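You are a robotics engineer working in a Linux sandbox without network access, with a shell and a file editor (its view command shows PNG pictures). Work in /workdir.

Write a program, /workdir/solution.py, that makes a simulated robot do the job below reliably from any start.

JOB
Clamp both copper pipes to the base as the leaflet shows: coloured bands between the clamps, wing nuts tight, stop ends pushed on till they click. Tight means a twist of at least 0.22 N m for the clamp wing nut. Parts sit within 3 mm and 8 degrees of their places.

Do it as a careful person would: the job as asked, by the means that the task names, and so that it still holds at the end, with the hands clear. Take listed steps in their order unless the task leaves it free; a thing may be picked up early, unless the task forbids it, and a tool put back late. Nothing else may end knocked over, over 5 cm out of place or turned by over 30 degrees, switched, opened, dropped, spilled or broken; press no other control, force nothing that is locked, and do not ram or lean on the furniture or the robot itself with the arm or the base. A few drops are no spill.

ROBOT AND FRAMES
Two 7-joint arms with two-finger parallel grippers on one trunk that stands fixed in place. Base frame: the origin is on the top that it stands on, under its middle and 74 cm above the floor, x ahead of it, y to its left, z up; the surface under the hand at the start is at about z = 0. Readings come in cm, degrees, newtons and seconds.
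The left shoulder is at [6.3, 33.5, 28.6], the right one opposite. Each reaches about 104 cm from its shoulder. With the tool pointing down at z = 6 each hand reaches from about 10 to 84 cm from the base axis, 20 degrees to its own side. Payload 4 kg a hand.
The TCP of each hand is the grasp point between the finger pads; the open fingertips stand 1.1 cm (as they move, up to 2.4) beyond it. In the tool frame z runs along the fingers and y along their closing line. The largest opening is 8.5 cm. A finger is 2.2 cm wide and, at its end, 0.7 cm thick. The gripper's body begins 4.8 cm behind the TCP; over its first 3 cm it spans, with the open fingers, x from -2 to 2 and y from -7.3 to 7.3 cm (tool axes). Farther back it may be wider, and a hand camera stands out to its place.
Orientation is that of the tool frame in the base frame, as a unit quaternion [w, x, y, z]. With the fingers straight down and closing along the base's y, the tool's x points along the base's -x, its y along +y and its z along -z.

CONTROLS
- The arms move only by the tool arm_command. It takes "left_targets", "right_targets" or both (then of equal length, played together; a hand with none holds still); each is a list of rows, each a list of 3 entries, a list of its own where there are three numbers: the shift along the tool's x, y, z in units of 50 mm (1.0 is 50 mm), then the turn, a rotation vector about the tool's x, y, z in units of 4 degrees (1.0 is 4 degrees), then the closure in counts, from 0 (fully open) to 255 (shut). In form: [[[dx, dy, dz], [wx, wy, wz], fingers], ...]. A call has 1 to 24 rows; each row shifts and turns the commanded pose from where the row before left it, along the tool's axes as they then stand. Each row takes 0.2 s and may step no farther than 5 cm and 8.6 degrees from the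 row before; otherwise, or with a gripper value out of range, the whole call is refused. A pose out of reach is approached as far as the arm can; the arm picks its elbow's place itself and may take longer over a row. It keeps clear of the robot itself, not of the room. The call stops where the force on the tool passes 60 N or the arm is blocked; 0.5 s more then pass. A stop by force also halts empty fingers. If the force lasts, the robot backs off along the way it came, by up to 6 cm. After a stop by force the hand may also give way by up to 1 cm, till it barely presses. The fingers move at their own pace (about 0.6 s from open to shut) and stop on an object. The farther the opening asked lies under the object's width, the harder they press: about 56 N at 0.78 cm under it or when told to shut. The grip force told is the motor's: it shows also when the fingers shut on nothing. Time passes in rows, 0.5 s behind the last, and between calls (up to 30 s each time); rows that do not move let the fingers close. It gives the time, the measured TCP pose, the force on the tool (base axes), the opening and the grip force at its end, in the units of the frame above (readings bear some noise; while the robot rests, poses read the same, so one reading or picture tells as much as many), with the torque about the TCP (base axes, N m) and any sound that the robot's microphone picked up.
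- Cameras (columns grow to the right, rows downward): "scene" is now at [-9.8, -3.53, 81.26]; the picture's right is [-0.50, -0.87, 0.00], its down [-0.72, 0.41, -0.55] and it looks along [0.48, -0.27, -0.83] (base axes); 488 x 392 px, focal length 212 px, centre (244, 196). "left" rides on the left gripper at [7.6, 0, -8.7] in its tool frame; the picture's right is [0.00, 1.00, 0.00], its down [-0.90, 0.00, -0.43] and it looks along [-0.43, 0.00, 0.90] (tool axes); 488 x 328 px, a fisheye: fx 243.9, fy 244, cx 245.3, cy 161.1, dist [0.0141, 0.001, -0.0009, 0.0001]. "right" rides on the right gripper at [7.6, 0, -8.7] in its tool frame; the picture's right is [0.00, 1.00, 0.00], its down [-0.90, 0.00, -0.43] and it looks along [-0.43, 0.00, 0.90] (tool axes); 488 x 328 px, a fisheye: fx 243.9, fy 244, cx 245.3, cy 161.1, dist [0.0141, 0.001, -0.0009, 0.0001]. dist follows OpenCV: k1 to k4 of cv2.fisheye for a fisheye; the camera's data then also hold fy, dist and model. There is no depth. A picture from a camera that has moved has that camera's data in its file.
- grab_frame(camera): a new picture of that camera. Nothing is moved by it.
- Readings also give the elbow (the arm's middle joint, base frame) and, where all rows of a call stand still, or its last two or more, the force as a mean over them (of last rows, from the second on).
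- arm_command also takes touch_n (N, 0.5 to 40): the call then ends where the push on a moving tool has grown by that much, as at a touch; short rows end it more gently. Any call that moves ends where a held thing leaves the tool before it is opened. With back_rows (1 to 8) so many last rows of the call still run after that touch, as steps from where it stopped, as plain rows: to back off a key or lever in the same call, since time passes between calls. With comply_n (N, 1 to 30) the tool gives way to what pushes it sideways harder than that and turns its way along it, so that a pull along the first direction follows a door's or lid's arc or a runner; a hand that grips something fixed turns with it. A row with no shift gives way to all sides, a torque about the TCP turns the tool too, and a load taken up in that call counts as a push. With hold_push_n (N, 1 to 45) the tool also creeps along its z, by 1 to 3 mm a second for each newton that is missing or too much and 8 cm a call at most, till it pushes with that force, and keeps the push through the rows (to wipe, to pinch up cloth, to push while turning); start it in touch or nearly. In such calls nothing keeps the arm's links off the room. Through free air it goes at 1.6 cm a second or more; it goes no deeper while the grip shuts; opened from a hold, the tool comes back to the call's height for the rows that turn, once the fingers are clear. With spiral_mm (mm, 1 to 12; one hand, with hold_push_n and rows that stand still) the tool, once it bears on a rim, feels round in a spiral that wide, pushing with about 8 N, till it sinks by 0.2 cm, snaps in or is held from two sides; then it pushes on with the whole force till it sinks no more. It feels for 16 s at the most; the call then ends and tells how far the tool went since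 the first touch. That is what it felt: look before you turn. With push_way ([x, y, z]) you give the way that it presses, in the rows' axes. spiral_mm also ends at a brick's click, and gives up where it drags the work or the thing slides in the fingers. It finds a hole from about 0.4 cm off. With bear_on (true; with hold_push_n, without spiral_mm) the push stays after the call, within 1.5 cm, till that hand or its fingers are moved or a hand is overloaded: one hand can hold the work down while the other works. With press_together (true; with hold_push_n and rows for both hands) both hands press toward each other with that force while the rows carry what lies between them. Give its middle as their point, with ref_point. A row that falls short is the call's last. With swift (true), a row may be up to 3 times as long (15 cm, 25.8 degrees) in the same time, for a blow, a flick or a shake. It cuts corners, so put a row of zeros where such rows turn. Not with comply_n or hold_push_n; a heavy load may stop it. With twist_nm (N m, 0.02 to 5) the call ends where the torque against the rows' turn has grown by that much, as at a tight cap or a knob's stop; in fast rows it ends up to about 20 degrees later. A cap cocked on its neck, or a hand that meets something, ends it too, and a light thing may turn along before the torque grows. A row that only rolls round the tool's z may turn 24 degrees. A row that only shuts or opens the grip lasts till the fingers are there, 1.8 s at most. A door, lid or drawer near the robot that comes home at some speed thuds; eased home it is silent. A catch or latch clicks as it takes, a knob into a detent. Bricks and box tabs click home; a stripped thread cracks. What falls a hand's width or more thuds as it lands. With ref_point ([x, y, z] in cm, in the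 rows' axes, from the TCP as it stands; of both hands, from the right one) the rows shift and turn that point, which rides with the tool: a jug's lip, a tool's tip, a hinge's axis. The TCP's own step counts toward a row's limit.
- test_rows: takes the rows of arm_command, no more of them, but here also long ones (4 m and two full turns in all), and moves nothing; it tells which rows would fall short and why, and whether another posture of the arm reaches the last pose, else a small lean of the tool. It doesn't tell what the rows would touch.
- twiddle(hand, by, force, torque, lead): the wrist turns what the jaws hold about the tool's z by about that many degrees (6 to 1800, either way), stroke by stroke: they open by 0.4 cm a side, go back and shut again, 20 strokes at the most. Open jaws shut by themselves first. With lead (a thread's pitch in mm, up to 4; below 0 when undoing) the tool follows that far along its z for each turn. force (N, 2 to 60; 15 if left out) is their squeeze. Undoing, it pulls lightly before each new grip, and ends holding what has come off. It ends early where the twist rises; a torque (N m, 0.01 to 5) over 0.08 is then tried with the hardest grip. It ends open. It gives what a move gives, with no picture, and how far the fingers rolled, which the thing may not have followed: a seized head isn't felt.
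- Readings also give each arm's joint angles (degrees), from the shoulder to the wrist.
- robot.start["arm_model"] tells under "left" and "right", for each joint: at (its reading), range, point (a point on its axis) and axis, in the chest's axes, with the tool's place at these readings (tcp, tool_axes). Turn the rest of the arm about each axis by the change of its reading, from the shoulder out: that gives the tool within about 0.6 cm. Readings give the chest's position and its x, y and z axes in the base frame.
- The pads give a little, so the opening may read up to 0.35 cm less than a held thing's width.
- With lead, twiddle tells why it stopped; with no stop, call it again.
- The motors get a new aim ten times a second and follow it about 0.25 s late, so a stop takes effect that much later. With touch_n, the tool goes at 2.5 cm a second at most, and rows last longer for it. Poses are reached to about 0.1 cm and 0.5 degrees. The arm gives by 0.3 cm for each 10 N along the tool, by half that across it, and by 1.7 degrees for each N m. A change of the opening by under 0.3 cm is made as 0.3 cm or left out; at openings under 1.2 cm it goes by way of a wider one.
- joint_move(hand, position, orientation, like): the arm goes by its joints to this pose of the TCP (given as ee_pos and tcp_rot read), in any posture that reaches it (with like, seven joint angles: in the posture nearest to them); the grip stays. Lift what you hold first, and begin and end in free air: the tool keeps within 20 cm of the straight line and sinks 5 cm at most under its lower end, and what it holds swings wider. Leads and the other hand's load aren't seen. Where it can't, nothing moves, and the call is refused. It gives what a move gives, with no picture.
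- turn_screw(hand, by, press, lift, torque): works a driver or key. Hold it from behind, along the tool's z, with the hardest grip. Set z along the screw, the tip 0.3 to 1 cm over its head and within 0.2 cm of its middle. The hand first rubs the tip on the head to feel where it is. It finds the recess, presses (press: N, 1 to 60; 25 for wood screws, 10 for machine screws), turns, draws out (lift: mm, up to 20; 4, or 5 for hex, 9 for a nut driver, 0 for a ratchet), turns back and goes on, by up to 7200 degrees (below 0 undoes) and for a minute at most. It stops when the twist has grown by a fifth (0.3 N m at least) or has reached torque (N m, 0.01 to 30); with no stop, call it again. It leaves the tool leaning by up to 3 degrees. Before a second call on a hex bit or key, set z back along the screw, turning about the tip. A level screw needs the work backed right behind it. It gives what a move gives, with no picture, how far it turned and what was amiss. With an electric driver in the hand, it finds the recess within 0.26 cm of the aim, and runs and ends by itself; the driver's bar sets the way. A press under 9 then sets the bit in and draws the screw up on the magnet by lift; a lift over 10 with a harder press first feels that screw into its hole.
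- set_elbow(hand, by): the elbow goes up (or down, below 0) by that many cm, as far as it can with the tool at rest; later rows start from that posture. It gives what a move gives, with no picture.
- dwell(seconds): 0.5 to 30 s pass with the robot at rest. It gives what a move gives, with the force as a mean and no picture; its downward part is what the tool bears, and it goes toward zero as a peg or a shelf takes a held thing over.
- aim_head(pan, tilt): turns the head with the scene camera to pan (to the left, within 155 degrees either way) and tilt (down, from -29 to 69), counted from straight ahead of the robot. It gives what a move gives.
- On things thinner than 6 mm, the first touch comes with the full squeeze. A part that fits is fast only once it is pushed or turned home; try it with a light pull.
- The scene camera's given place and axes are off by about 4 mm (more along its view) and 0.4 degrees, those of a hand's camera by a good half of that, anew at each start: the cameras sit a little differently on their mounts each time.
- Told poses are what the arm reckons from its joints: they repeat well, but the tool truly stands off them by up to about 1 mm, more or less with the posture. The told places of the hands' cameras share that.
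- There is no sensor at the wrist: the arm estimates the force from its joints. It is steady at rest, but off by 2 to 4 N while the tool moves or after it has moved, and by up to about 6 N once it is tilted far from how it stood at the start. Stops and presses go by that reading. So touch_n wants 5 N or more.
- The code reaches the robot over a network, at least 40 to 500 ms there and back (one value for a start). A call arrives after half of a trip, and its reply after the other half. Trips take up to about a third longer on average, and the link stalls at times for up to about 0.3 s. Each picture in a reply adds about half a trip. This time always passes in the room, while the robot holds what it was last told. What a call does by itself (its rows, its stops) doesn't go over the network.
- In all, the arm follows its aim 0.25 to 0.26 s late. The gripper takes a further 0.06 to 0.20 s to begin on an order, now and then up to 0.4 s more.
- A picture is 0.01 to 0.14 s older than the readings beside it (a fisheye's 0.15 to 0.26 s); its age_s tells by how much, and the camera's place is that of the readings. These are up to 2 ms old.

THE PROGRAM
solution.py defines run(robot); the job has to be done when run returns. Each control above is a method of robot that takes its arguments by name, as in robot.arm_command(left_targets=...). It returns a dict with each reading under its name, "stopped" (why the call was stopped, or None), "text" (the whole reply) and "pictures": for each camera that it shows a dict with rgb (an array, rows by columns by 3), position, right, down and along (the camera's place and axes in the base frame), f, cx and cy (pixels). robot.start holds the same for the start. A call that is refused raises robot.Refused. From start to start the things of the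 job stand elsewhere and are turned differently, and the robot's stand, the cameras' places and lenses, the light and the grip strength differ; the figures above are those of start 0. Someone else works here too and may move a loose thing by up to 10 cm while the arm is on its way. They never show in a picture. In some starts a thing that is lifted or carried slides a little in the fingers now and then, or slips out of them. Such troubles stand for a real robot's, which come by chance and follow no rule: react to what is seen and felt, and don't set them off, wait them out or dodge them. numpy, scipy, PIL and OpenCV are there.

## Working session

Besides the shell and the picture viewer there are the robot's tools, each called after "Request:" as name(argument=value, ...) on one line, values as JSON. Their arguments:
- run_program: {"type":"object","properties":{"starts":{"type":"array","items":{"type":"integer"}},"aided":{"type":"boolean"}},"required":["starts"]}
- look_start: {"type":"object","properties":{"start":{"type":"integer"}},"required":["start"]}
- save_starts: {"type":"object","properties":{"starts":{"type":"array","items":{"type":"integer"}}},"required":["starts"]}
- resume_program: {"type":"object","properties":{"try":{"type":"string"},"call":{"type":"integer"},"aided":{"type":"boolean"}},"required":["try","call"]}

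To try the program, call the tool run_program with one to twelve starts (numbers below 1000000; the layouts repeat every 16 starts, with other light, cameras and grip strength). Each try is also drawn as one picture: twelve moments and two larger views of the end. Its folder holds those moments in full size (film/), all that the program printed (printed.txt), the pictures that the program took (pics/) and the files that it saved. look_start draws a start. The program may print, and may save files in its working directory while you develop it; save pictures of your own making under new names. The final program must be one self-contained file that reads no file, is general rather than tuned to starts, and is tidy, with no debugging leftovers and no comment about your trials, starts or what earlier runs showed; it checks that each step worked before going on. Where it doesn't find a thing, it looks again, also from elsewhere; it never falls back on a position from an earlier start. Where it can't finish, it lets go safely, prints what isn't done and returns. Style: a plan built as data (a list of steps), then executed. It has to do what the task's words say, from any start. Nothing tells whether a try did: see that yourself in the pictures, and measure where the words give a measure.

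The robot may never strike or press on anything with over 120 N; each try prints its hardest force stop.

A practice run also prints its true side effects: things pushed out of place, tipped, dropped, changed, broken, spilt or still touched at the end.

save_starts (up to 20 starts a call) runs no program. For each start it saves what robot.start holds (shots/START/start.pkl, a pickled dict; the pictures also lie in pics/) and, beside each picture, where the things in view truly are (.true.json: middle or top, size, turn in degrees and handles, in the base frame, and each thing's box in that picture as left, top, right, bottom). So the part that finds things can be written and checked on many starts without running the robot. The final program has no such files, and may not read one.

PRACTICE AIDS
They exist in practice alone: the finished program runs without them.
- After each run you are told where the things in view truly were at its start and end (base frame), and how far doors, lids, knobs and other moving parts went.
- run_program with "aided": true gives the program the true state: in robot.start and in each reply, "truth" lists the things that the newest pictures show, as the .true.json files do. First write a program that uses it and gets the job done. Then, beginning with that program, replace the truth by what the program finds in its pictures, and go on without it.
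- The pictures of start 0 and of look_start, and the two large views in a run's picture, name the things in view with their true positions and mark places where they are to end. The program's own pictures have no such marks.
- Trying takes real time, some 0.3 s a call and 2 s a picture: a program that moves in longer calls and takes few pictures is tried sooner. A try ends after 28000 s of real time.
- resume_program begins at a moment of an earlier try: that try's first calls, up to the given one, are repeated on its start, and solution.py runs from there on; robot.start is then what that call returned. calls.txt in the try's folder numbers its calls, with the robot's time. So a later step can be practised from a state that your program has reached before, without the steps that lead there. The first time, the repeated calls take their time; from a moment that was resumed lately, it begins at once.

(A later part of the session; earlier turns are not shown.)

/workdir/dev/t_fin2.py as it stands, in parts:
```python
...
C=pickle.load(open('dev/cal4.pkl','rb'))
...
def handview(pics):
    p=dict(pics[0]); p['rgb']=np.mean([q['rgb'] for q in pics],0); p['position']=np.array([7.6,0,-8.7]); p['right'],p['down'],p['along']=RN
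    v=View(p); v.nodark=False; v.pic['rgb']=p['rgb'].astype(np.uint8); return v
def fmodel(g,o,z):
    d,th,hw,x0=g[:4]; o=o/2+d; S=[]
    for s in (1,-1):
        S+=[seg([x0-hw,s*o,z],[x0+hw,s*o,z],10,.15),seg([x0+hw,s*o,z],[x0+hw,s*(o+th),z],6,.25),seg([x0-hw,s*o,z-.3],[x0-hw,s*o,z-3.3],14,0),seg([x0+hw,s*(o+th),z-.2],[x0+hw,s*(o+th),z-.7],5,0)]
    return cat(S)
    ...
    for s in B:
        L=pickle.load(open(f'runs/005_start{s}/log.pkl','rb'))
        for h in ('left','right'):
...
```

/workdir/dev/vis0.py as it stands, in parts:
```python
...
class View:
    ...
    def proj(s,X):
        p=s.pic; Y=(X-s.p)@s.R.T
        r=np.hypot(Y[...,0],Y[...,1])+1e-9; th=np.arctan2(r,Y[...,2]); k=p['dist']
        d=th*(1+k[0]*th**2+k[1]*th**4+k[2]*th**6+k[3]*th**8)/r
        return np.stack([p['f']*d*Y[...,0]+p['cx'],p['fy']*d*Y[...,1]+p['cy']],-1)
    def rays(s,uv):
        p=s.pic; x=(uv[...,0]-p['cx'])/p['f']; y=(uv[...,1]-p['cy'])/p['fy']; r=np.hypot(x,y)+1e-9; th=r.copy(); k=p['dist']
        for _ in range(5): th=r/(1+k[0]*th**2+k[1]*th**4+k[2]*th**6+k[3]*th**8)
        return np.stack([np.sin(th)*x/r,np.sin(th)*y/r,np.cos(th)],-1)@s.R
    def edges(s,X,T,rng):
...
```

View /workdir/v/a.png

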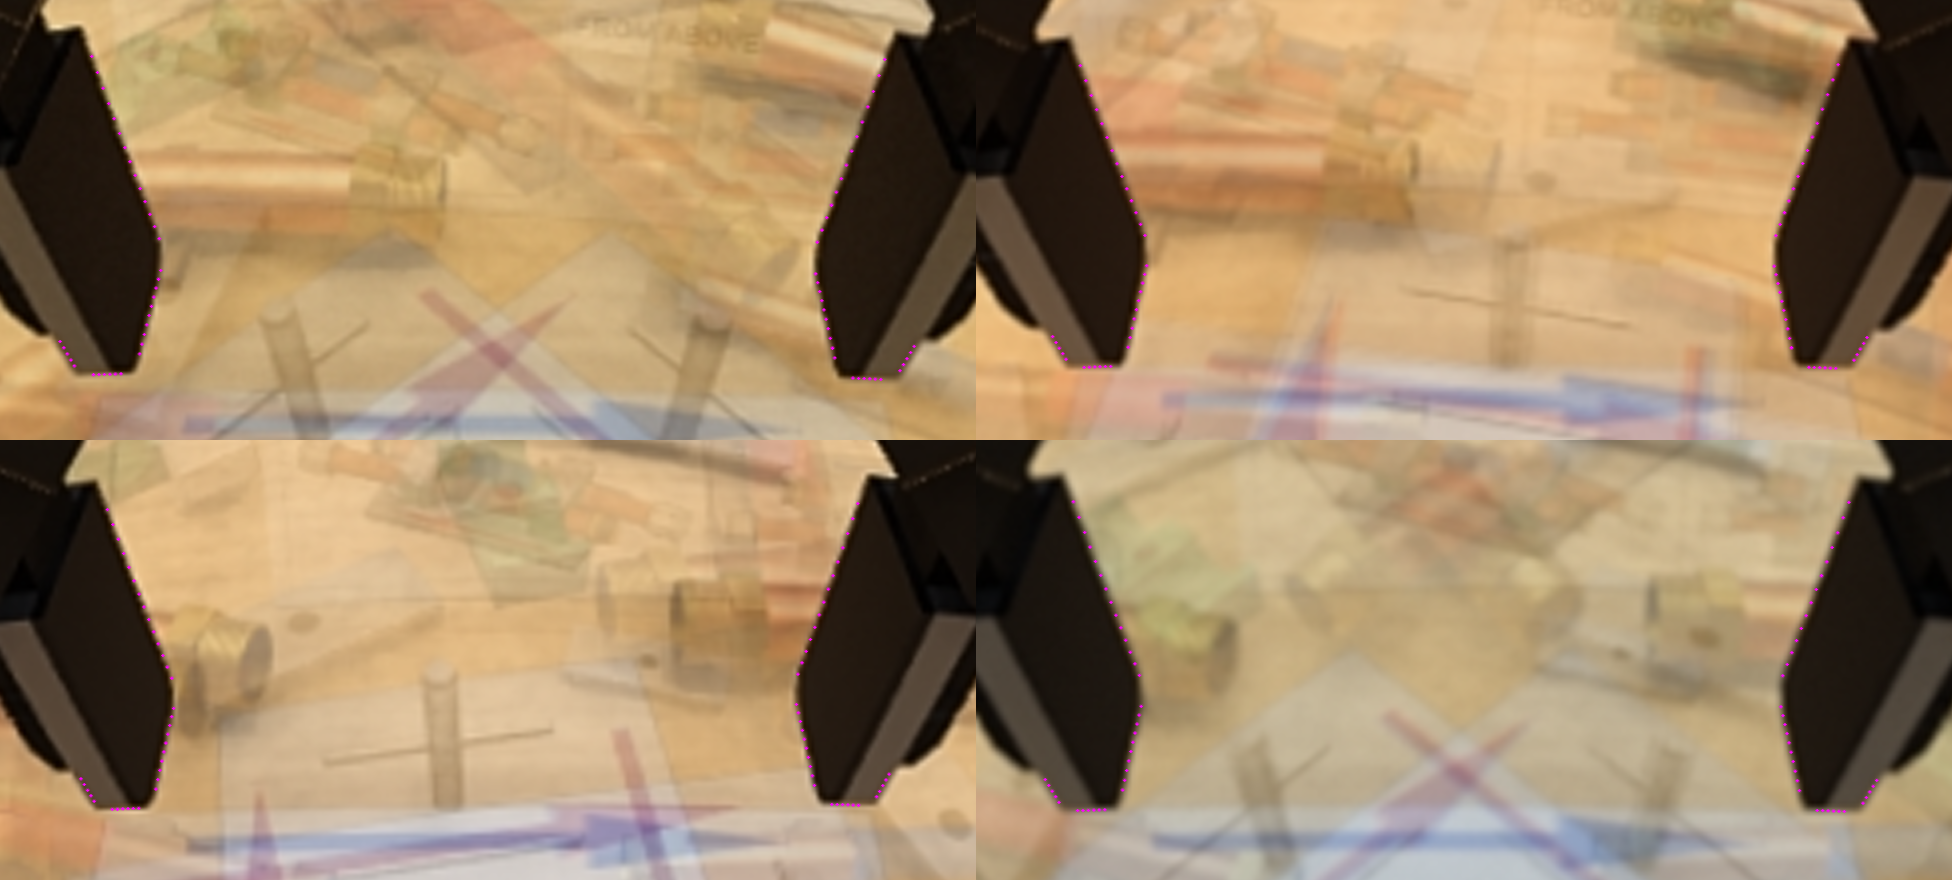

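```bash
cd /workdir; cat > dev/t_fin3.py <<'E'
import sys; sys.path.insert(0,'dev')
from t_fin2 import *
g=[0,.745,.972,.029]
X,T=fmodel(g,8.52,.898)
for s in B:
    L=pickle.load(open(f'runs/005_start{s}/log.pkl','rb'))
    for h in ('left','right'):
        l=[a for a in L if a[1]==h]; v=handview([a[2] for a in l[:3]]); x=np.zeros(6)
        for rng in (12,8,4,2,1.5):
            q,nn,ok=v.set(x).edges(X,T,rng)
            def res(y):
                e=((v.set(y).proj(X)-q)*nn).sum(1)[ok]/(.2*rng); return np.r_[np.sign(e)*np.sqrt(2*np.log1p(e*e/2)),(y-[0,0,0,.3,-.1,0])/[.15,.15,.4,.25,.25,.25]]
            x=least_squares(res,x).x
        ref=C[s,h,0][:6]; P=np.array([[0,0,1.],[0,0,6],[0,0,11],[0,0,30]]); uv=v.set(ref).proj(P); v.set(x); d=v.rays(uv); Q=v.p+d*((P[:,2]-v.p[2])/d[:,2])[:,None]
        print(s,h[0],np.round(x,2),np.round(x-ref,2),np.round((Q-P)[:,:2],2).tolist())
E
python3 dev/t_fin3.py
```

```text
0 l [-0.11 -0.13  0.27  0.31  0.23  0.37] [ 0.05  0.08  0.05 -0.14  0.12 -0.11] [[-0.05, 0.02], [-0.04, 0.01], [-0.03, 0.01], [0.01, -0.01]]
0 r [-0.13 -0.09 -0.29  0.37 -0.16  0.11] [-0.03 -0.1   0.04  0.49 -0.07 -0.15] [[-0.01, -0.03], [-0.05, -0.02], [-0.1, -0.0], [-0.26, 0.04]]
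1 l [-0.06 -0.04 -0.4   0.54 -0.23 -0.31] [ 0.03  0.09 -0.08 -0.01  0.12 -0.21] [[-0.13, -0.01], [-0.1, -0.01], [-0.09, -0.01], [-0.06, -0.02]]
1 r [-0.01  0.16 -0.07  0.48 -0.19  0.09] [-0.01  0.03  0.11 -0.07 -0.02 -0.08] [[0.02, -0.01], [-0.0, -0.01], [-0.01, -0.0], [-0.0, 0.02]]
3 l [-0.07 -0.23  0.14  0.22 -0.21 -0.1 ] [-0.03  0.08 -0.09 -0.07 -0.07 -0.04] [[-0.11, -0.02], [-0.08, -0.01], [-0.05, -0.0], [-0.01, 0.02]]
3 r [-0.    0.06 -0.48  0.35 -0.25 -0.24] [-0.   -0.09  0.16  0.26  0.04 -0.07] [[0.08, -0.01], [0.02, -0.01], [-0.02, -0.01], [-0.14, -0.02]]
6 l [-0.09 -0.06 -0.18  0.34 -0.16  0.12] [-0.06  0.06  0.    0.16 -0.22  0.14] [[-0.12, -0.0], [-0.12, 0.01], [-0.13, 0.02], [-0.17, 0.07]]
6 r [ 0.14 -0.11 -0.6   0.41 -0.24  0.03] [ 0.   -0.07  0.18  0.06  0.04  0.  ] [[0.12, -0.0], [0.07, -0.01], [0.04, -0.01], [-0.01, -0.03]]
```

```bash
cd /workdir; ls; ls dev runs; cat dev/k0.py
```

```text
crop.py
dev
mont.py
pics
runs
shots
solution.py
start0
up.py
v
dev:
cal0.npy
cal2.pkl
cal4.pkl
e1.py
e2.py
e3.py
k0.py
lib0.py
t_cal.py
t_cal2.py
t_cal3.py
t_cal4.py
t_fin.py
t_fin2.py
t_fin3.py
t_rect.py
t_rect2.py
vis0.py

runs:
002_start12
003_start0
004_start0
005_start0
005_start1
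005_start3
005_start6
import numpy as np, cv2, pickle, time
from scipy.spatial.transform import Rotation

X, Y, Z = np.eye(3)
DOWN = np.diag([-1.0, 1.0, -1.0])
def unit(v):
    v = np.asarray(v, float)
    return v / (np.linalg.norm(v, axis=-1, keepdims=True) + 1e-12)
def turn(vector):
    return Rotation.from_rotvec(np.radians(vector)).as_matrix()
def turn_of(matrix):
    return np.degrees(Rotation.from_matrix(matrix).as_rotvec())
def pose(position=(0, 0, 0), rotation=np.eye(3)):
    T = np.eye(4); T[:3, :3] = rotation; T[:3, 3] = position
    return T
def shifted(T, offset):
    return pose(offset) @ T
def wrap(a, period=360.0):
    return (a + period / 2) % period - period / 2

class Chain:
    def __init__(self, model, chest):
        self.zero = np.array(model['at'], float)
        self.low, self.high = np.array(model['range'], float).T
        self.points = np.array(model['point']) + chest
        self.axes = unit(model['axis'])
        self.tool = pose(np.array(model['tcp']) + chest, Rotation.from_matrix(np.array(model['tool_axes']).T).as_matrix())
        self.skew = np.array([np.cross(np.eye(3), a) for a in self.axes])
        self.wrist = np.linalg.norm(self.tool[:3, 3] - self.points[5])
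    def forward(self, q):
        q = np.radians(np.atleast_2d(q) - self.zero)
        n = len(q)
        R, t = np.tile(np.eye(3), (n, 1, 1)), np.zeros((n, 3))
        points, axes = np.empty((n, 7, 3)), np.empty((n, 7, 3))
        for i, K in enumerate(self.skew):
            points[:, i], axes[:, i] = R @ self.points[i] + t, R @ self.axes[i]
            R = R @ (np.eye(3) + np.sin(q[:, i, None, None]) * K + (1 - np.cos(q[:, i, None, None])) * (K @ K))
            t = points[:, i] - R @ self.points[i]
        T = np.tile(np.eye(4), (n, 1, 1))
        T[:, :3, :3], T[:, :3, 3] = R @ self.tool[:3, :3], R @ self.tool[:3, 3] + t
        return points, axes, T
    def solve(self, goals, q, hold=0.0, rounds=20):
        q = np.array(q, float)
        goals = np.broadcast_to(goals, (len(q), 4, 4))
        weight = np.ones(7); weight[2] = 1 - hold
        for _ in range(rounds + 1):
            points, axes, T = self.forward(q)
            error = np.hstack([(goals[:, :3, 3] - T[:, :3, 3]) / 30, Rotation.from_matrix(goals[:, :3, :3] @ T[:, :3, :3].transpose(0, 2, 1)).as_rotvec()])
            size = np.linalg.norm(error, axis=1)
            if _ == rounds or size.max() < 1e-4:
                break
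            J = np.concatenate([np.cross(axes, T[:, None, :3, 3] - points) / 30, axes], 2)
            Jw = J * weight[:, None]
            A = J.transpose(0, 2, 1) @ Jw + (1e-5 + 0.05 * size ** 2)[:, None, None] * np.eye(6)
            q += np.degrees((Jw @ np.linalg.solve(A, error[..., None]))[..., 0])
        return q, size < 2e-3
    def postures(self, goal, swings=(0, -35, 35)):
        wrist = goal[:3, 3] - self.wrist * goal[:3, 2] - self.points[1]
        side = np.sign(self.axes[0][2])
        heading = side * np.degrees(np.arctan2(wrist[1], wrist[0]))
        q = np.array([[heading + s / 2, 35, s, 100, j5, 50, 0] for s in swings for j5 in (-60, 60)], float)
        T = self.forward(q)[2]
        spin = np.sign(self.axes[6] @ self.tool[:3, 2])
        M = T[:, :3, :3].transpose(0, 2, 1) @ goal[:3, :3]
        q[:, 6] = spin * np.degrees(np.arctan2(M[:, 1, 0] - M[:, 0, 1], M[:, 0, 0] + M[:, 1, 1]))
        q, ok = self.solve(goal, q, hold=0.98, rounds=30)
        q = q[ok]
        flipped = q * [1, 1, 1, 1, 1, -1, 1] + [0, 0, 0, 0, 180, 0, 180]
        q = wrap(np.vstack([q, flipped]))
        return q[self.margin(q) > 0]
    def margin(self, q):
        return np.minimum(q - self.low, self.high - q).min(-1)

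class Bot:
    def __init__(s, robot):
        s.r = robot; s.last = robot.start; s.g = {'left': 0, 'right': 0}; s.log = []
        s.ch = {h: Chain(robot.start['arm_model'][h], np.array(robot.start['chest position'])) for h in s.g} if 'arm_model' in robot.start else None
        s.aim = {h: s.pose(h) for h in s.g}
    def pose(s, h):
        w, x, y, z = s.last[h + '_tcp_rot']
        return pose(s.last[h + '_ee_pos'], Rotation.from_quat([x, y, z, w]).as_matrix())
    def q(s, h): return np.array(s.last[h + '_joint angles'])
    def call(s, name, **k):
        s.last = getattr(s.r, name)(**k)
        return s.last
    def say(s, h, tag='', T=None):
        P = s.pose(h); r = s.last
        e = '' if T is None else ('err', np.round(P[:3, 3] - T[:3, 3], 2).tolist(), round(np.linalg.norm(turn_of(P[:3, :3].T @ T[:3, :3])), 1))
        extra = [l for l in r['text'].split('\n') if not l.startswith(('left', 'right', 't:', 'chest', 'head'))]
        print(tag, h[0], r['t'], r[h + '_ee_pos'], *e, 'F', r[h + '_wrist_force'], r[h + '_ft_torque'], 'o', r[h + '_opening'], r[h + '_grasp_force'], np.round(s.q(h)).astype(int).tolist(), extra or '')
    def move(s, h, T, g=None, step=4.0, ang=8.0, still=0, tag='mv', **k):
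        if g is not None: s.g[h] = g
        A = s.aim[h]; d = T[:3, 3] - A[:3, 3]; w = turn_of(A[:3, :3].T @ T[:3, :3])
        n = int(max(1, np.ceil(np.linalg.norm(d) / step), np.ceil(np.linalg.norm(w) / ang)))
        rows = [[((A[:3, :3] @ turn(w * i / n)).T @ d / n / 5).tolist(), (w / n / 4).tolist(), int(s.g[h])] for i in range(n)]
        rows += [[[0, 0, 0], [0, 0, 0], int(s.g[h])]] * still
        s.aim[h] = T
        for i in range(0, len(rows), 24):
            s.call('arm_command', **{h + '_targets': rows[i:i + 24]}, **k)
            if s.last['stopped']: s.aim[h] = s.pose(h); break
        if tag: s.say(h, tag, T)
        return s.last
    def grip(s, h, g):
        s.g[h] = g
        s.call('arm_command', **{h + '_targets': [[[0, 0, 0], [0, 0, 0], int(g)]]}); s.say(h, 'grip')
    def jump(s, h, T, q=None):
        c = s.ch[h]
        if q is None:
            Q = c.postures(T); q = Q[np.argmin(np.abs(Q[:, 2]) + np.abs(Q[:, 4]) * .5 + 3 * np.maximum(0, 25 - c.margin(Q)))]
        x, y, z, w = Rotation.from_matrix(T[:3, :3]).as_quat()
        s.call('joint_move', hand=h, position=T[:3, 3].tolist(), orientation=[w, x, y, z], like=[float(v) for v in q])
        s.aim[h] = T; s.say(h, 'jump' + str(np.round(q).astype(int).tolist()), T)
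    def exact(s, h, T, n=4):
        for i in range(n):
            s.move(h, s.aim[h] if i else T, still=2, tag='') if i == 0 else None
            P = s.pose(h); e = T[:3, 3] - P[:3, 3]
            if np.linalg.norm(e) < .05: break
            s.move(h, shifted(s.aim[h], e * .8), still=2, tag='')
        s.say(h, 'exact%d' % i, T)
    def grab(s, cam, tag='', wait=.8):
        if wait: s.call('dwell', seconds=wait)
        r = s.r.grab_frame(camera=cam)
        s.log.append((tag, cam, r['pictures'][cam], s.last['text'], r.get('truth')))
        return r
    def save(s):
        pickle.dump(s.log, open('log.pkl', 'wb'))
def truth(r, name):
    return [(t['centre'], t['yaw'], t['tilt']) for t in r.get('truth') or [] if name in t['name']]
def az(d): return np.array([np.cos(np.radians(d)), np.sin(np.radians(d)), 0])
```

```bash
cd /workdir; cat dev/vis0.py; cat dev/e3.py; cat dev/t_fin3.py
```

```text
import numpy as np, cv2, pickle
from scipy.spatial.transform import Rotation as Rot
from scipy.optimize import least_squares
from scipy.ndimage import map_coordinates
def rv(v): return Rot.from_rotvec(np.radians(v)).as_matrix()
def rz(d): return rv([0,0,d])
class View:
    def __init__(s,p):
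        s.pic=p; s.img=p['rgb'].astype(np.float32); s.R0=np.array([p['right'],p['down'],p['along']]); 
        u,_,vt=np.linalg.svd(s.R0); s.R0=u@vt
        s.p0=np.array(p['position']); s.set(np.zeros(6))
    def set(s,m,e=np.zeros(6)):
        s.R=rv(m[3:])@s.R0@rv(e[3:]).T; s.p=s.p0+s.R0.T@m[:3]+e[:3]; return s
    def proj(s,X):
        p=s.pic; Y=(X-s.p)@s.R.T
        r=np.hypot(Y[...,0],Y[...,1])+1e-9; th=np.arctan2(r,Y[...,2]); k=p['dist']
        d=th*(1+k[0]*th**2+k[1]*th**4+k[2]*th**6+k[3]*th**8)/r
        return np.stack([p['f']*d*Y[...,0]+p['cx'],p['fy']*d*Y[...,1]+p['cy']],-1)
    def rays(s,uv):
        p=s.pic; x=(uv[...,0]-p['cx'])/p['f']; y=(uv[...,1]-p['cy'])/p['fy']; r=np.hypot(x,y)+1e-9; th=r.copy(); k=p['dist']
        for _ in range(5): th=r/(1+k[0]*th**2+k[1]*th**4+k[2]*th**6+k[3]*th**8)
        return np.stack([np.sin(th)*x/r,np.sin(th)*y/r,np.cos(th)],-1)@s.R
    def edges(s,X,T,rng):
        uv=s.proj(X); t=s.proj(X+.01*T)-uv; t/=np.linalg.norm(t,axis=1,keepdims=True)+1e-12
        n=np.stack([-t[:,1],t[:,0]],1); o=np.arange(-rng-1,rng+1.01,.25)
        S=(uv[:,None,None]+o[None,:,None,None]*n[:,None,None]+np.array([-1,0,1.])[None,None,:,None]*t[:,None,None]).astype(np.float32)
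        I=cv2.remap(s.img,S[...,0].reshape(len(X),-1),S[...,1].reshape(len(X),-1),cv2.INTER_CUBIC).reshape(len(X),len(o),3,3).mean(2)
        g=np.linalg.norm(I[:,4:]-I[:,:-4],axis=2); oo=o[2:-2]
        pk=(g[:,1:-1]>=g[:,:-2])&(g[:,1:-1]>g[:,2:])
        sc=g[:,1:-1]*pk*np.exp(-.5*(oo[1:-1]/rng)**2); k=sc.argmax(1)+1; i=np.arange(len(X))
        a,b,c=g[i,k-1],g[i,k],g[i,k+1]; d=oo[k]+.25*.5*(a-c)/np.minimum(a-2*b+c,-1e-6)
        ok=(sc.max(1)>10)&(uv[:,0]>4)&(uv[:,0]<483)&(uv[:,1]>4)&(uv[:,1]<323)&(I.max(2).min(1)>(45 if s.nodark else -1))
        return uv+d[:,None]*n,n,ok
    nodark=True
def seg(a,b,n,m=.08):
    a=np.array(a,float);b=np.array(b,float); f=np.linspace(m,1-m,n)[:,None]
    return a+f*(b-a),np.tile((b-a)/np.linalg.norm(b-a),(n,1))
def cat(L): return np.vstack([l[0] for l in L]),np.vstack([l[1] for l in L])
def draw(v,X,sc=4,pad=12,col=(255,0,255),box=None):
    uv=v.proj(X); lo=np.maximum(uv.min(0)-pad,0).astype(int); hi=np.minimum(uv.max(0)+pad,[488,328]).astype(int)
    if box: c=(uv.min(0)+uv.max(0))/2; lo=(c-np.array(box)/2).astype(int); hi=lo+np.array(box)
    im=cv2.warpAffine(v.pic['rgb'][...,::-1].copy(),np.array([[sc,0,-lo[0]*sc],[0,sc,-lo[1]*sc]],float),tuple(int(a) for a in (hi-lo)*sc),flags=cv2.INTER_CUBIC)
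    for q in (uv-lo)*sc: cv2.circle(im,(int(q[0]*16),int(q[1]*16)),16,col,-1,cv2.LINE_AA,4)
    return im[::-1,::-1]
def run(robot):
    b = Bot(robot)
    ly, ry = robot.start['left_ee_pos'][1], robot.start['right_ee_pos'][1]
    park = {'left': pose([25, 62, 30], DOWN), 'right': pose([25, -62, 30], DOWN)}
    for h in ('left', 'right'):
        T = b.pose(h); b.move(h, pose([38, T[1, 3], 32], DOWN)); b.jump(h, park[h])
    r = robot.grab_frame(camera='scene'); base = truth(r, 'base') or truth(robot.start, 'base') or [([33, -18, 0],)]
    bx, by = base[0][0][:2]
    for h in ('left', 'right'):
        c = b.ch[h]
        b.jump(h, pose([bx, by, 25], DOWN)); b.grab(h, 'hi')
        b.move(h, pose([bx, by, 12], DOWN)); b.grab(h, 'lo', 0); b.grab(h, 'lo')
        q = b.q(h)
        for j7 in (np.sign(q[6]) * np.array([160, 70, -20, -110])):
            q[6] = j7; T = c.forward(q)[2][0]
            b.jump(h, T, q); b.grab(h, 'roll')
        b.grip(h, 128); b.grab(h, 'half'); b.grip(h, 225); b.grab(h, 'shut'); b.grip(h, 0)
        b.jump(h, pose([bx, by, 25], DOWN))
        b.jump(h, park[h])
    b.save()
import sys; sys.path.insert(0,'dev')
from t_fin2 import *
g=[0,.745,.972,.029]
X,T=fmodel(g,8.52,.898)
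for s in B:
    L=pickle.load(open(f'runs/005_start{s}/log.pkl','rb'))
    for h in ('left','right'):
        l=[a for a in L if a[1]==h]; v=handview([a[2] for a in l[:3]]); x=np.zeros(6)
        for rng in (12,8,4,2,1.5):
            q,nn,ok=v.set(x).edges(X,T,rng)
            def res(y):
                e=((v.set(y).proj(X)-q)*nn).sum(1)[ok]/(.2*rng); return np.r_[np.sign(e)*np.sqrt(2*np.log1p(e*e/2)),(y-[0,0,0,.3,-.1,0])/[.15,.15,.4,.25,.25,.25]]
            x=least_squares(res,x).x
        ref=C[s,h,0][:6]; P=np.array([[0,0,1.],[0,0,6],[0,0,11],[0,0,30]]); uv=v.set(ref).proj(P); v.set(x); d=v.rays(uv); Q=v.p+d*((P[:,2]-v.p[2])/d[:,2])[:,None]
        print(s,h[0],np.round(x,2),np.round(x-ref,2),np.round((Q-P)[:,:2],2).tolist())
```

View /workdir/start0/pics/000_scene.png

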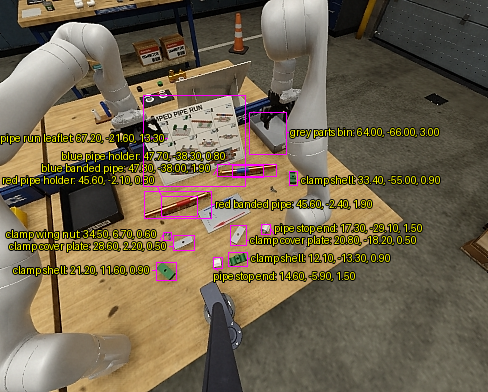

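```bash
cd /workdir; cat shots/0/pics/*scene*.true.json | python3 -c "
import json,sys
d=json.load(sys.stdin)
for t in (d if isinstance(d,list) else d.get('things',d)): print(t)
"; ls v | head -80; cat up.py mont.py crop.py; cat dev/e2.py
```

```text
{'name': 'clamp shell', 'centre': [12.1, -13.3, 0.9], 'size': [3.0, 6.7, 1.8], 'yaw': 170.0, 'tilt': 0, 'foot_top_z': [0.0, 1.8], 'box': [228, 252, 247, 266]}
{'name': 'clamp shell', 'centre': [21.2, 11.6, 0.9], 'size': [3.0, 6.7, 1.8], 'yaw': -66.0, 'tilt': 180, 'foot_top_z': [0.0, 1.8], 'box': [156, 262, 176, 280]}
{'name': 'clamp cover plate', 'centre': [28.6, 2.2, 0.5], 'size': [3.0, 7.5, 1.0], 'yaw': -2.0, 'tilt': 0, 'foot_top_z': [0.0, 1.1], 'box': [173, 235, 194, 250]}
{'name': 'clamp shell', 'centre': [33.4, -55.0, 0.9], 'size': [3.0, 6.7, 1.8], 'yaw': -123.0, 'tilt': 0, 'foot_top_z': [0.0, 1.8], 'box': [289, 171, 297, 185]}
{'name': 'clamp shell', 'centre': [15.3, -42.8, 0.9], 'size': [3.0, 6.7, 1.8], 'yaw': -63.0, 'tilt': 180, 'foot_top_z': [0.0, 1.8]}
{'name': 'clamp cover plate', 'centre': [20.8, -18.2, 0.5], 'size': [3.0, 7.5, 1.0], 'yaw': 31.0, 'tilt': 0, 'foot_top_z': [0.0, 1.1], 'box': [230, 225, 246, 245]}
{'name': 'red banded pipe', 'centre': [45.6, -2.4, 1.9], 'size': [2.5, 2.9, 28.6], 'yaw': -96.0, 'tilt': 90, 'foot_top_z': [0.6, 3.1], 'box': [144, 191, 211, 218]}
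{'name': 'blue banded pipe', 'centre': [47.8, -38.0, 1.9], 'size': [2.5, 2.9, 28.6], 'yaw': -110.0, 'tilt': 90, 'foot_top_z': [0.6, 3.1], 'box': [217, 164, 276, 176]}
{'name': 'clamp wing nut', 'centre': [34.5, 6.7, 0.6], 'size': [3.9, 1.6, 2.2], 'yaw': -150.0, 'tilt': 113, 'foot_top_z': [-0.5, 1.8], 'box': [163, 232, 171, 240]}
{'name': 'clamp wing nut', 'centre': [32.3, -43.1, 0.6], 'size': [3.9, 1.6, 2.2], 'yaw': 5.0, 'tilt': 113, 'foot_top_z': [-0.5, 1.8]}
{'name': 'pipe stop end', 'centre': [14.6, -5.9, 1.5], 'size': [3.0, 3.0, 2.8], 'yaw': 73.0, 'tilt': 90, 'foot_top_z': [0.0, 3.1], 'box': [213, 257, 222, 268]}
{'name': 'pipe stop end', 'centre': [17.3, -29.1, 1.5], 'size': [3.0, 3.0, 2.8], 'yaw': 124.0, 'tilt': 90, 'foot_top_z': [0.0, 3.1], 'box': [261, 224, 270, 234]}
{'name': 'blue pipe holder', 'centre': [47.7, -38.3, 0.8], 'size': [15.0, 4.4, 1.6], 'yaw': -110.0, 'tilt': 0, 'foot_top_z': [0.0, 1.6], 'box': [232, 165, 263, 177]}
{'name': 'red pipe holder', 'centre': [45.6, -2.1, 0.8], 'size': [15.0, 4.4, 1.6], 'yaw': -96.0, 'tilt': 0, 'foot_top_z': [0.0, 1.6], 'box': [161, 196, 197, 216]}
{'name': 'grey parts bin', 'centre': [64.0, -66.0, 3.0], 'size': [20.0, 26.0, 6.0], 'yaw': -90.0, 'tilt': 0, 'foot_top_z': [0.0, 6.0], 'box': [249, 112, 286, 154]}
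{'name': 'pipe run leaflet', 'centre': [67.2, -21.6, 13.3], 'size': [42.0, 19.3, 26.5], 'yaw': -94.0, 'tilt': 0, 'foot_top_z': [0.0, 26.5], 'box': [143, 95, 245, 186]}
a.png
all0.png
all1.png
b.png
import sys, cv2
# up.py in out scale [x0 y0 x1 y1]
im=cv2.imread(sys.argv[1]); s=float(sys.argv[3])
if len(sys.argv)>4:
    x0,y0,x1,y1=map(int,sys.argv[4:8]); im=im[y0:y1,x0:x1]
cv2.imwrite(sys.argv[2],cv2.resize(im,None,fx=s,fy=s,interpolation=cv2.INTER_CUBIC))
import sys, cv2, numpy as np
# mont.py out cols scale rot180 files...
out,cols,sc,rot=sys.argv[1],int(sys.argv[2]),float(sys.argv[3]),int(sys.argv[4])
ims=[]
for f in sys.argv[5:]:
    im=cv2.imread(f)
    if rot and 'scene' not in f: im=im[::-1,::-1]
    im=cv2.resize(im,(int(488*sc),int(328*sc)),interpolation=cv2.INTER_CUBIC if sc>1 else cv2.INTER_AREA)
    cv2.putText(im,f.split('/')[-1][:-4],(4,14),0,0.5,(0,255,255),1)
    ims.append(im)
while len(ims)%cols: ims.append(ims[0]*0)
cv2.imwrite(out,np.vstack([np.hstack(ims[i:i+cols]) for i in range(0,len(ims),cols)]))
import sys, cv2, numpy as np
# crop.py out cols scale  file:x0,y0,w,h ...   (coords in the 180-rotated picture for hand cams)
out,cols,sc=sys.argv[1],int(sys.argv[2]),float(sys.argv[3])
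ims=[]
for a in sys.argv[4:]:
    f,b=a.split(':'); x,y,w,h=map(int,b.split(','))
    im=cv2.imread(f)
    if 'scene' not in f and 'film' not in f: im=im[::-1,::-1]
    im=np.pad(im,((0,400),(0,400),(0,0)))[y:y+h,x:x+w]
    ims.append(cv2.resize(im,None,fx=sc,fy=sc,interpolation=cv2.INTER_CUBIC))
H=max(i.shape[0] for i in ims);W=max(i.shape[1] for i in ims)
ims=[np.pad(i,((0,H-i.shape[0]),(0,W-i.shape[1]),(0,0))) for i in ims]
while len(ims)%cols: ims.append(ims[0]*0)
cv2.imwrite(out,np.vstack([np.hstack(ims[i:i+cols]) for i in range(0,len(ims),cols)]))
def run(robot):
    b = Bot(robot)
    h='left'
    b.move(h, [36, -10, 20], DOWN)
    # small steps
    for d in ([0,0,0],[0,0,0],[.03,0,0],[.03,0,0],[.03,0,0],[.1,0,0],[-.03,0,0],[-.03,0,0],[-.1,0,0],[0,.05,0],[0,.05,0],[0,-.1,0],[0,0,.05],[0,0,-.05]):
        r=b.call('arm_command', left_targets=[[[v/5 for v in d],[0,0,0],0]])
        print(d, r['left_ee_pos'], r['left_tcp_rot'], r['t'])
    r=b.call('dwell', seconds=1); print(r['left_ee_pos'], r['left_tcp_rot'])
    for k in range(5):
        b.move(h, [36, -10, 20], DOWN)
    for g in (30,60,90,120,150,180,200,220,235,255,0):
        r=b.call('arm_command', left_targets=[[[0,0,0],[0,0,0],g]])
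        print(g, r['left_opening'], r['left_grasp_force'], r['t'])
        if g in (120,255,0): b.grab(h,'fing%d'%g)
    # roll about base
    for a in (0,-60,-120,-180,-240,-300):
        b.move(h,[33,-18,13], rz(-a)@DOWN if False else DOWN@rz(a)); b.grab(h,'roll')
    for a in (-200,-100,0):
        b.move(h,[33,-18,13], DOWN@rz(a))
    # oblique views
    for tgt,d,yaw,tilt in (([33,-12,3],16,-90,40),([33,-12,3],16,-30,35),([33,-18,1],22,0,-22),([34.5,6.7,.6],15,-60,35),([34.5,6.7,.6],15,-150,10),([34.5,6.7,.6],16,30,-20),
                           ([28.6,2.2,.5],16,0,30),([28.6,2.2,.5],16,-90,40),([21.2,11.6,1],16,-66,40),([12.1,-13.3,1],16,-90,30),([12.1,-13.3,1],16,-170,0),([14.6,-5.9,1.5],16,-17,10),([14.6,-5.9,1.5],16,-107,30),([14.6,-5.9,1.5],16,-197,0),
                           ([45.6,-2.4,1.9],22,0,-15),([45.6,10,1.9],16,-70,30),([45.6,-2,1.9],17,0,30),([45.6,-14,1.9],16,0,20)):
        p,R=b.pose(h); b.move(h,[p[0],p[1],max(p[2],13)],R)
        R=rz(yaw)@ry(-tilt)@DOWN
        p=np.array(tgt,float)-R@(CAM+CAMZ*d)
        b.move(h,[p[0],p[1],max(p[2],13)],R)
        b.look(h,tgt,R,d); b.grab(h,'obl')
    p,R=b.pose(h); b.move(h,[p[0],p[1],13],R)
    # touch table with different openings
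    for g in (0,100,150,200,255):
        b.move(h,[35,15,4],DOWN,g=g)
        r=b.call('arm_command', left_targets=[[[0,0,.02],[0,0,0],g]]*0+[[[0,0,.04],[0,0,0],g]]*20, touch_n=6)
        print('touch',g,r['left_ee_pos'],r['left_wrist_force'],r['left_opening'],r['stopped'],r['t'])
    b.move(h,[35,15,10],DOWN,g=0)
    b.save()
```

```bash
cd /workdir; ls runs/003_start0/pics runs/004_start0/pics | head -80; python3 mont.py v/a.png 4 0.75 1 $(ls runs/003_start0/pics/*.png | head -16)
```

```text
runs/003_start0/pics:
000_left.json
000_left.png
000_right.json
000_right.png
000_scene.json
000_scene.png
003_left.json
003_left.png
005_left.json
005_left.png
008_left.json
008_left.png
010_left.json
010_left.png
013_left.json
013_left.png
015_left.json
015_left.png
017_left.json
017_left.png
019_left.json
019_left.png
022_left.json
022_left.png
024_left.json
024_left.png
026_left.json
026_left.png
029_left.json
029_left.png
033_left.json
033_left.png
035_left.json
035_left.png
037_left.json
037_left.png
040_left.json
040_left.png
042_left.json
042_left.png
044_left.json
044_left.png

runs/004_start0/pics:
000_left.json
000_left.png
000_right.json
000_right.png
000_scene.json
000_scene.png
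030_left.json
030_left.png
038_left.json
038_left.png
040_left.json
040_left.png
043_left.json
043_left.png
045_left.json
045_left.png
047_left.json
047_left.png
050_left.json
050_left.png
052_left.json
052_left.png
055_left.json
055_left.png
064_left.json
064_left.png
069_left.json
069_left.png
074_left.json
074_left.png
079_left.json
079_left.png
084_left.json
084_left.png
089_left.json
```

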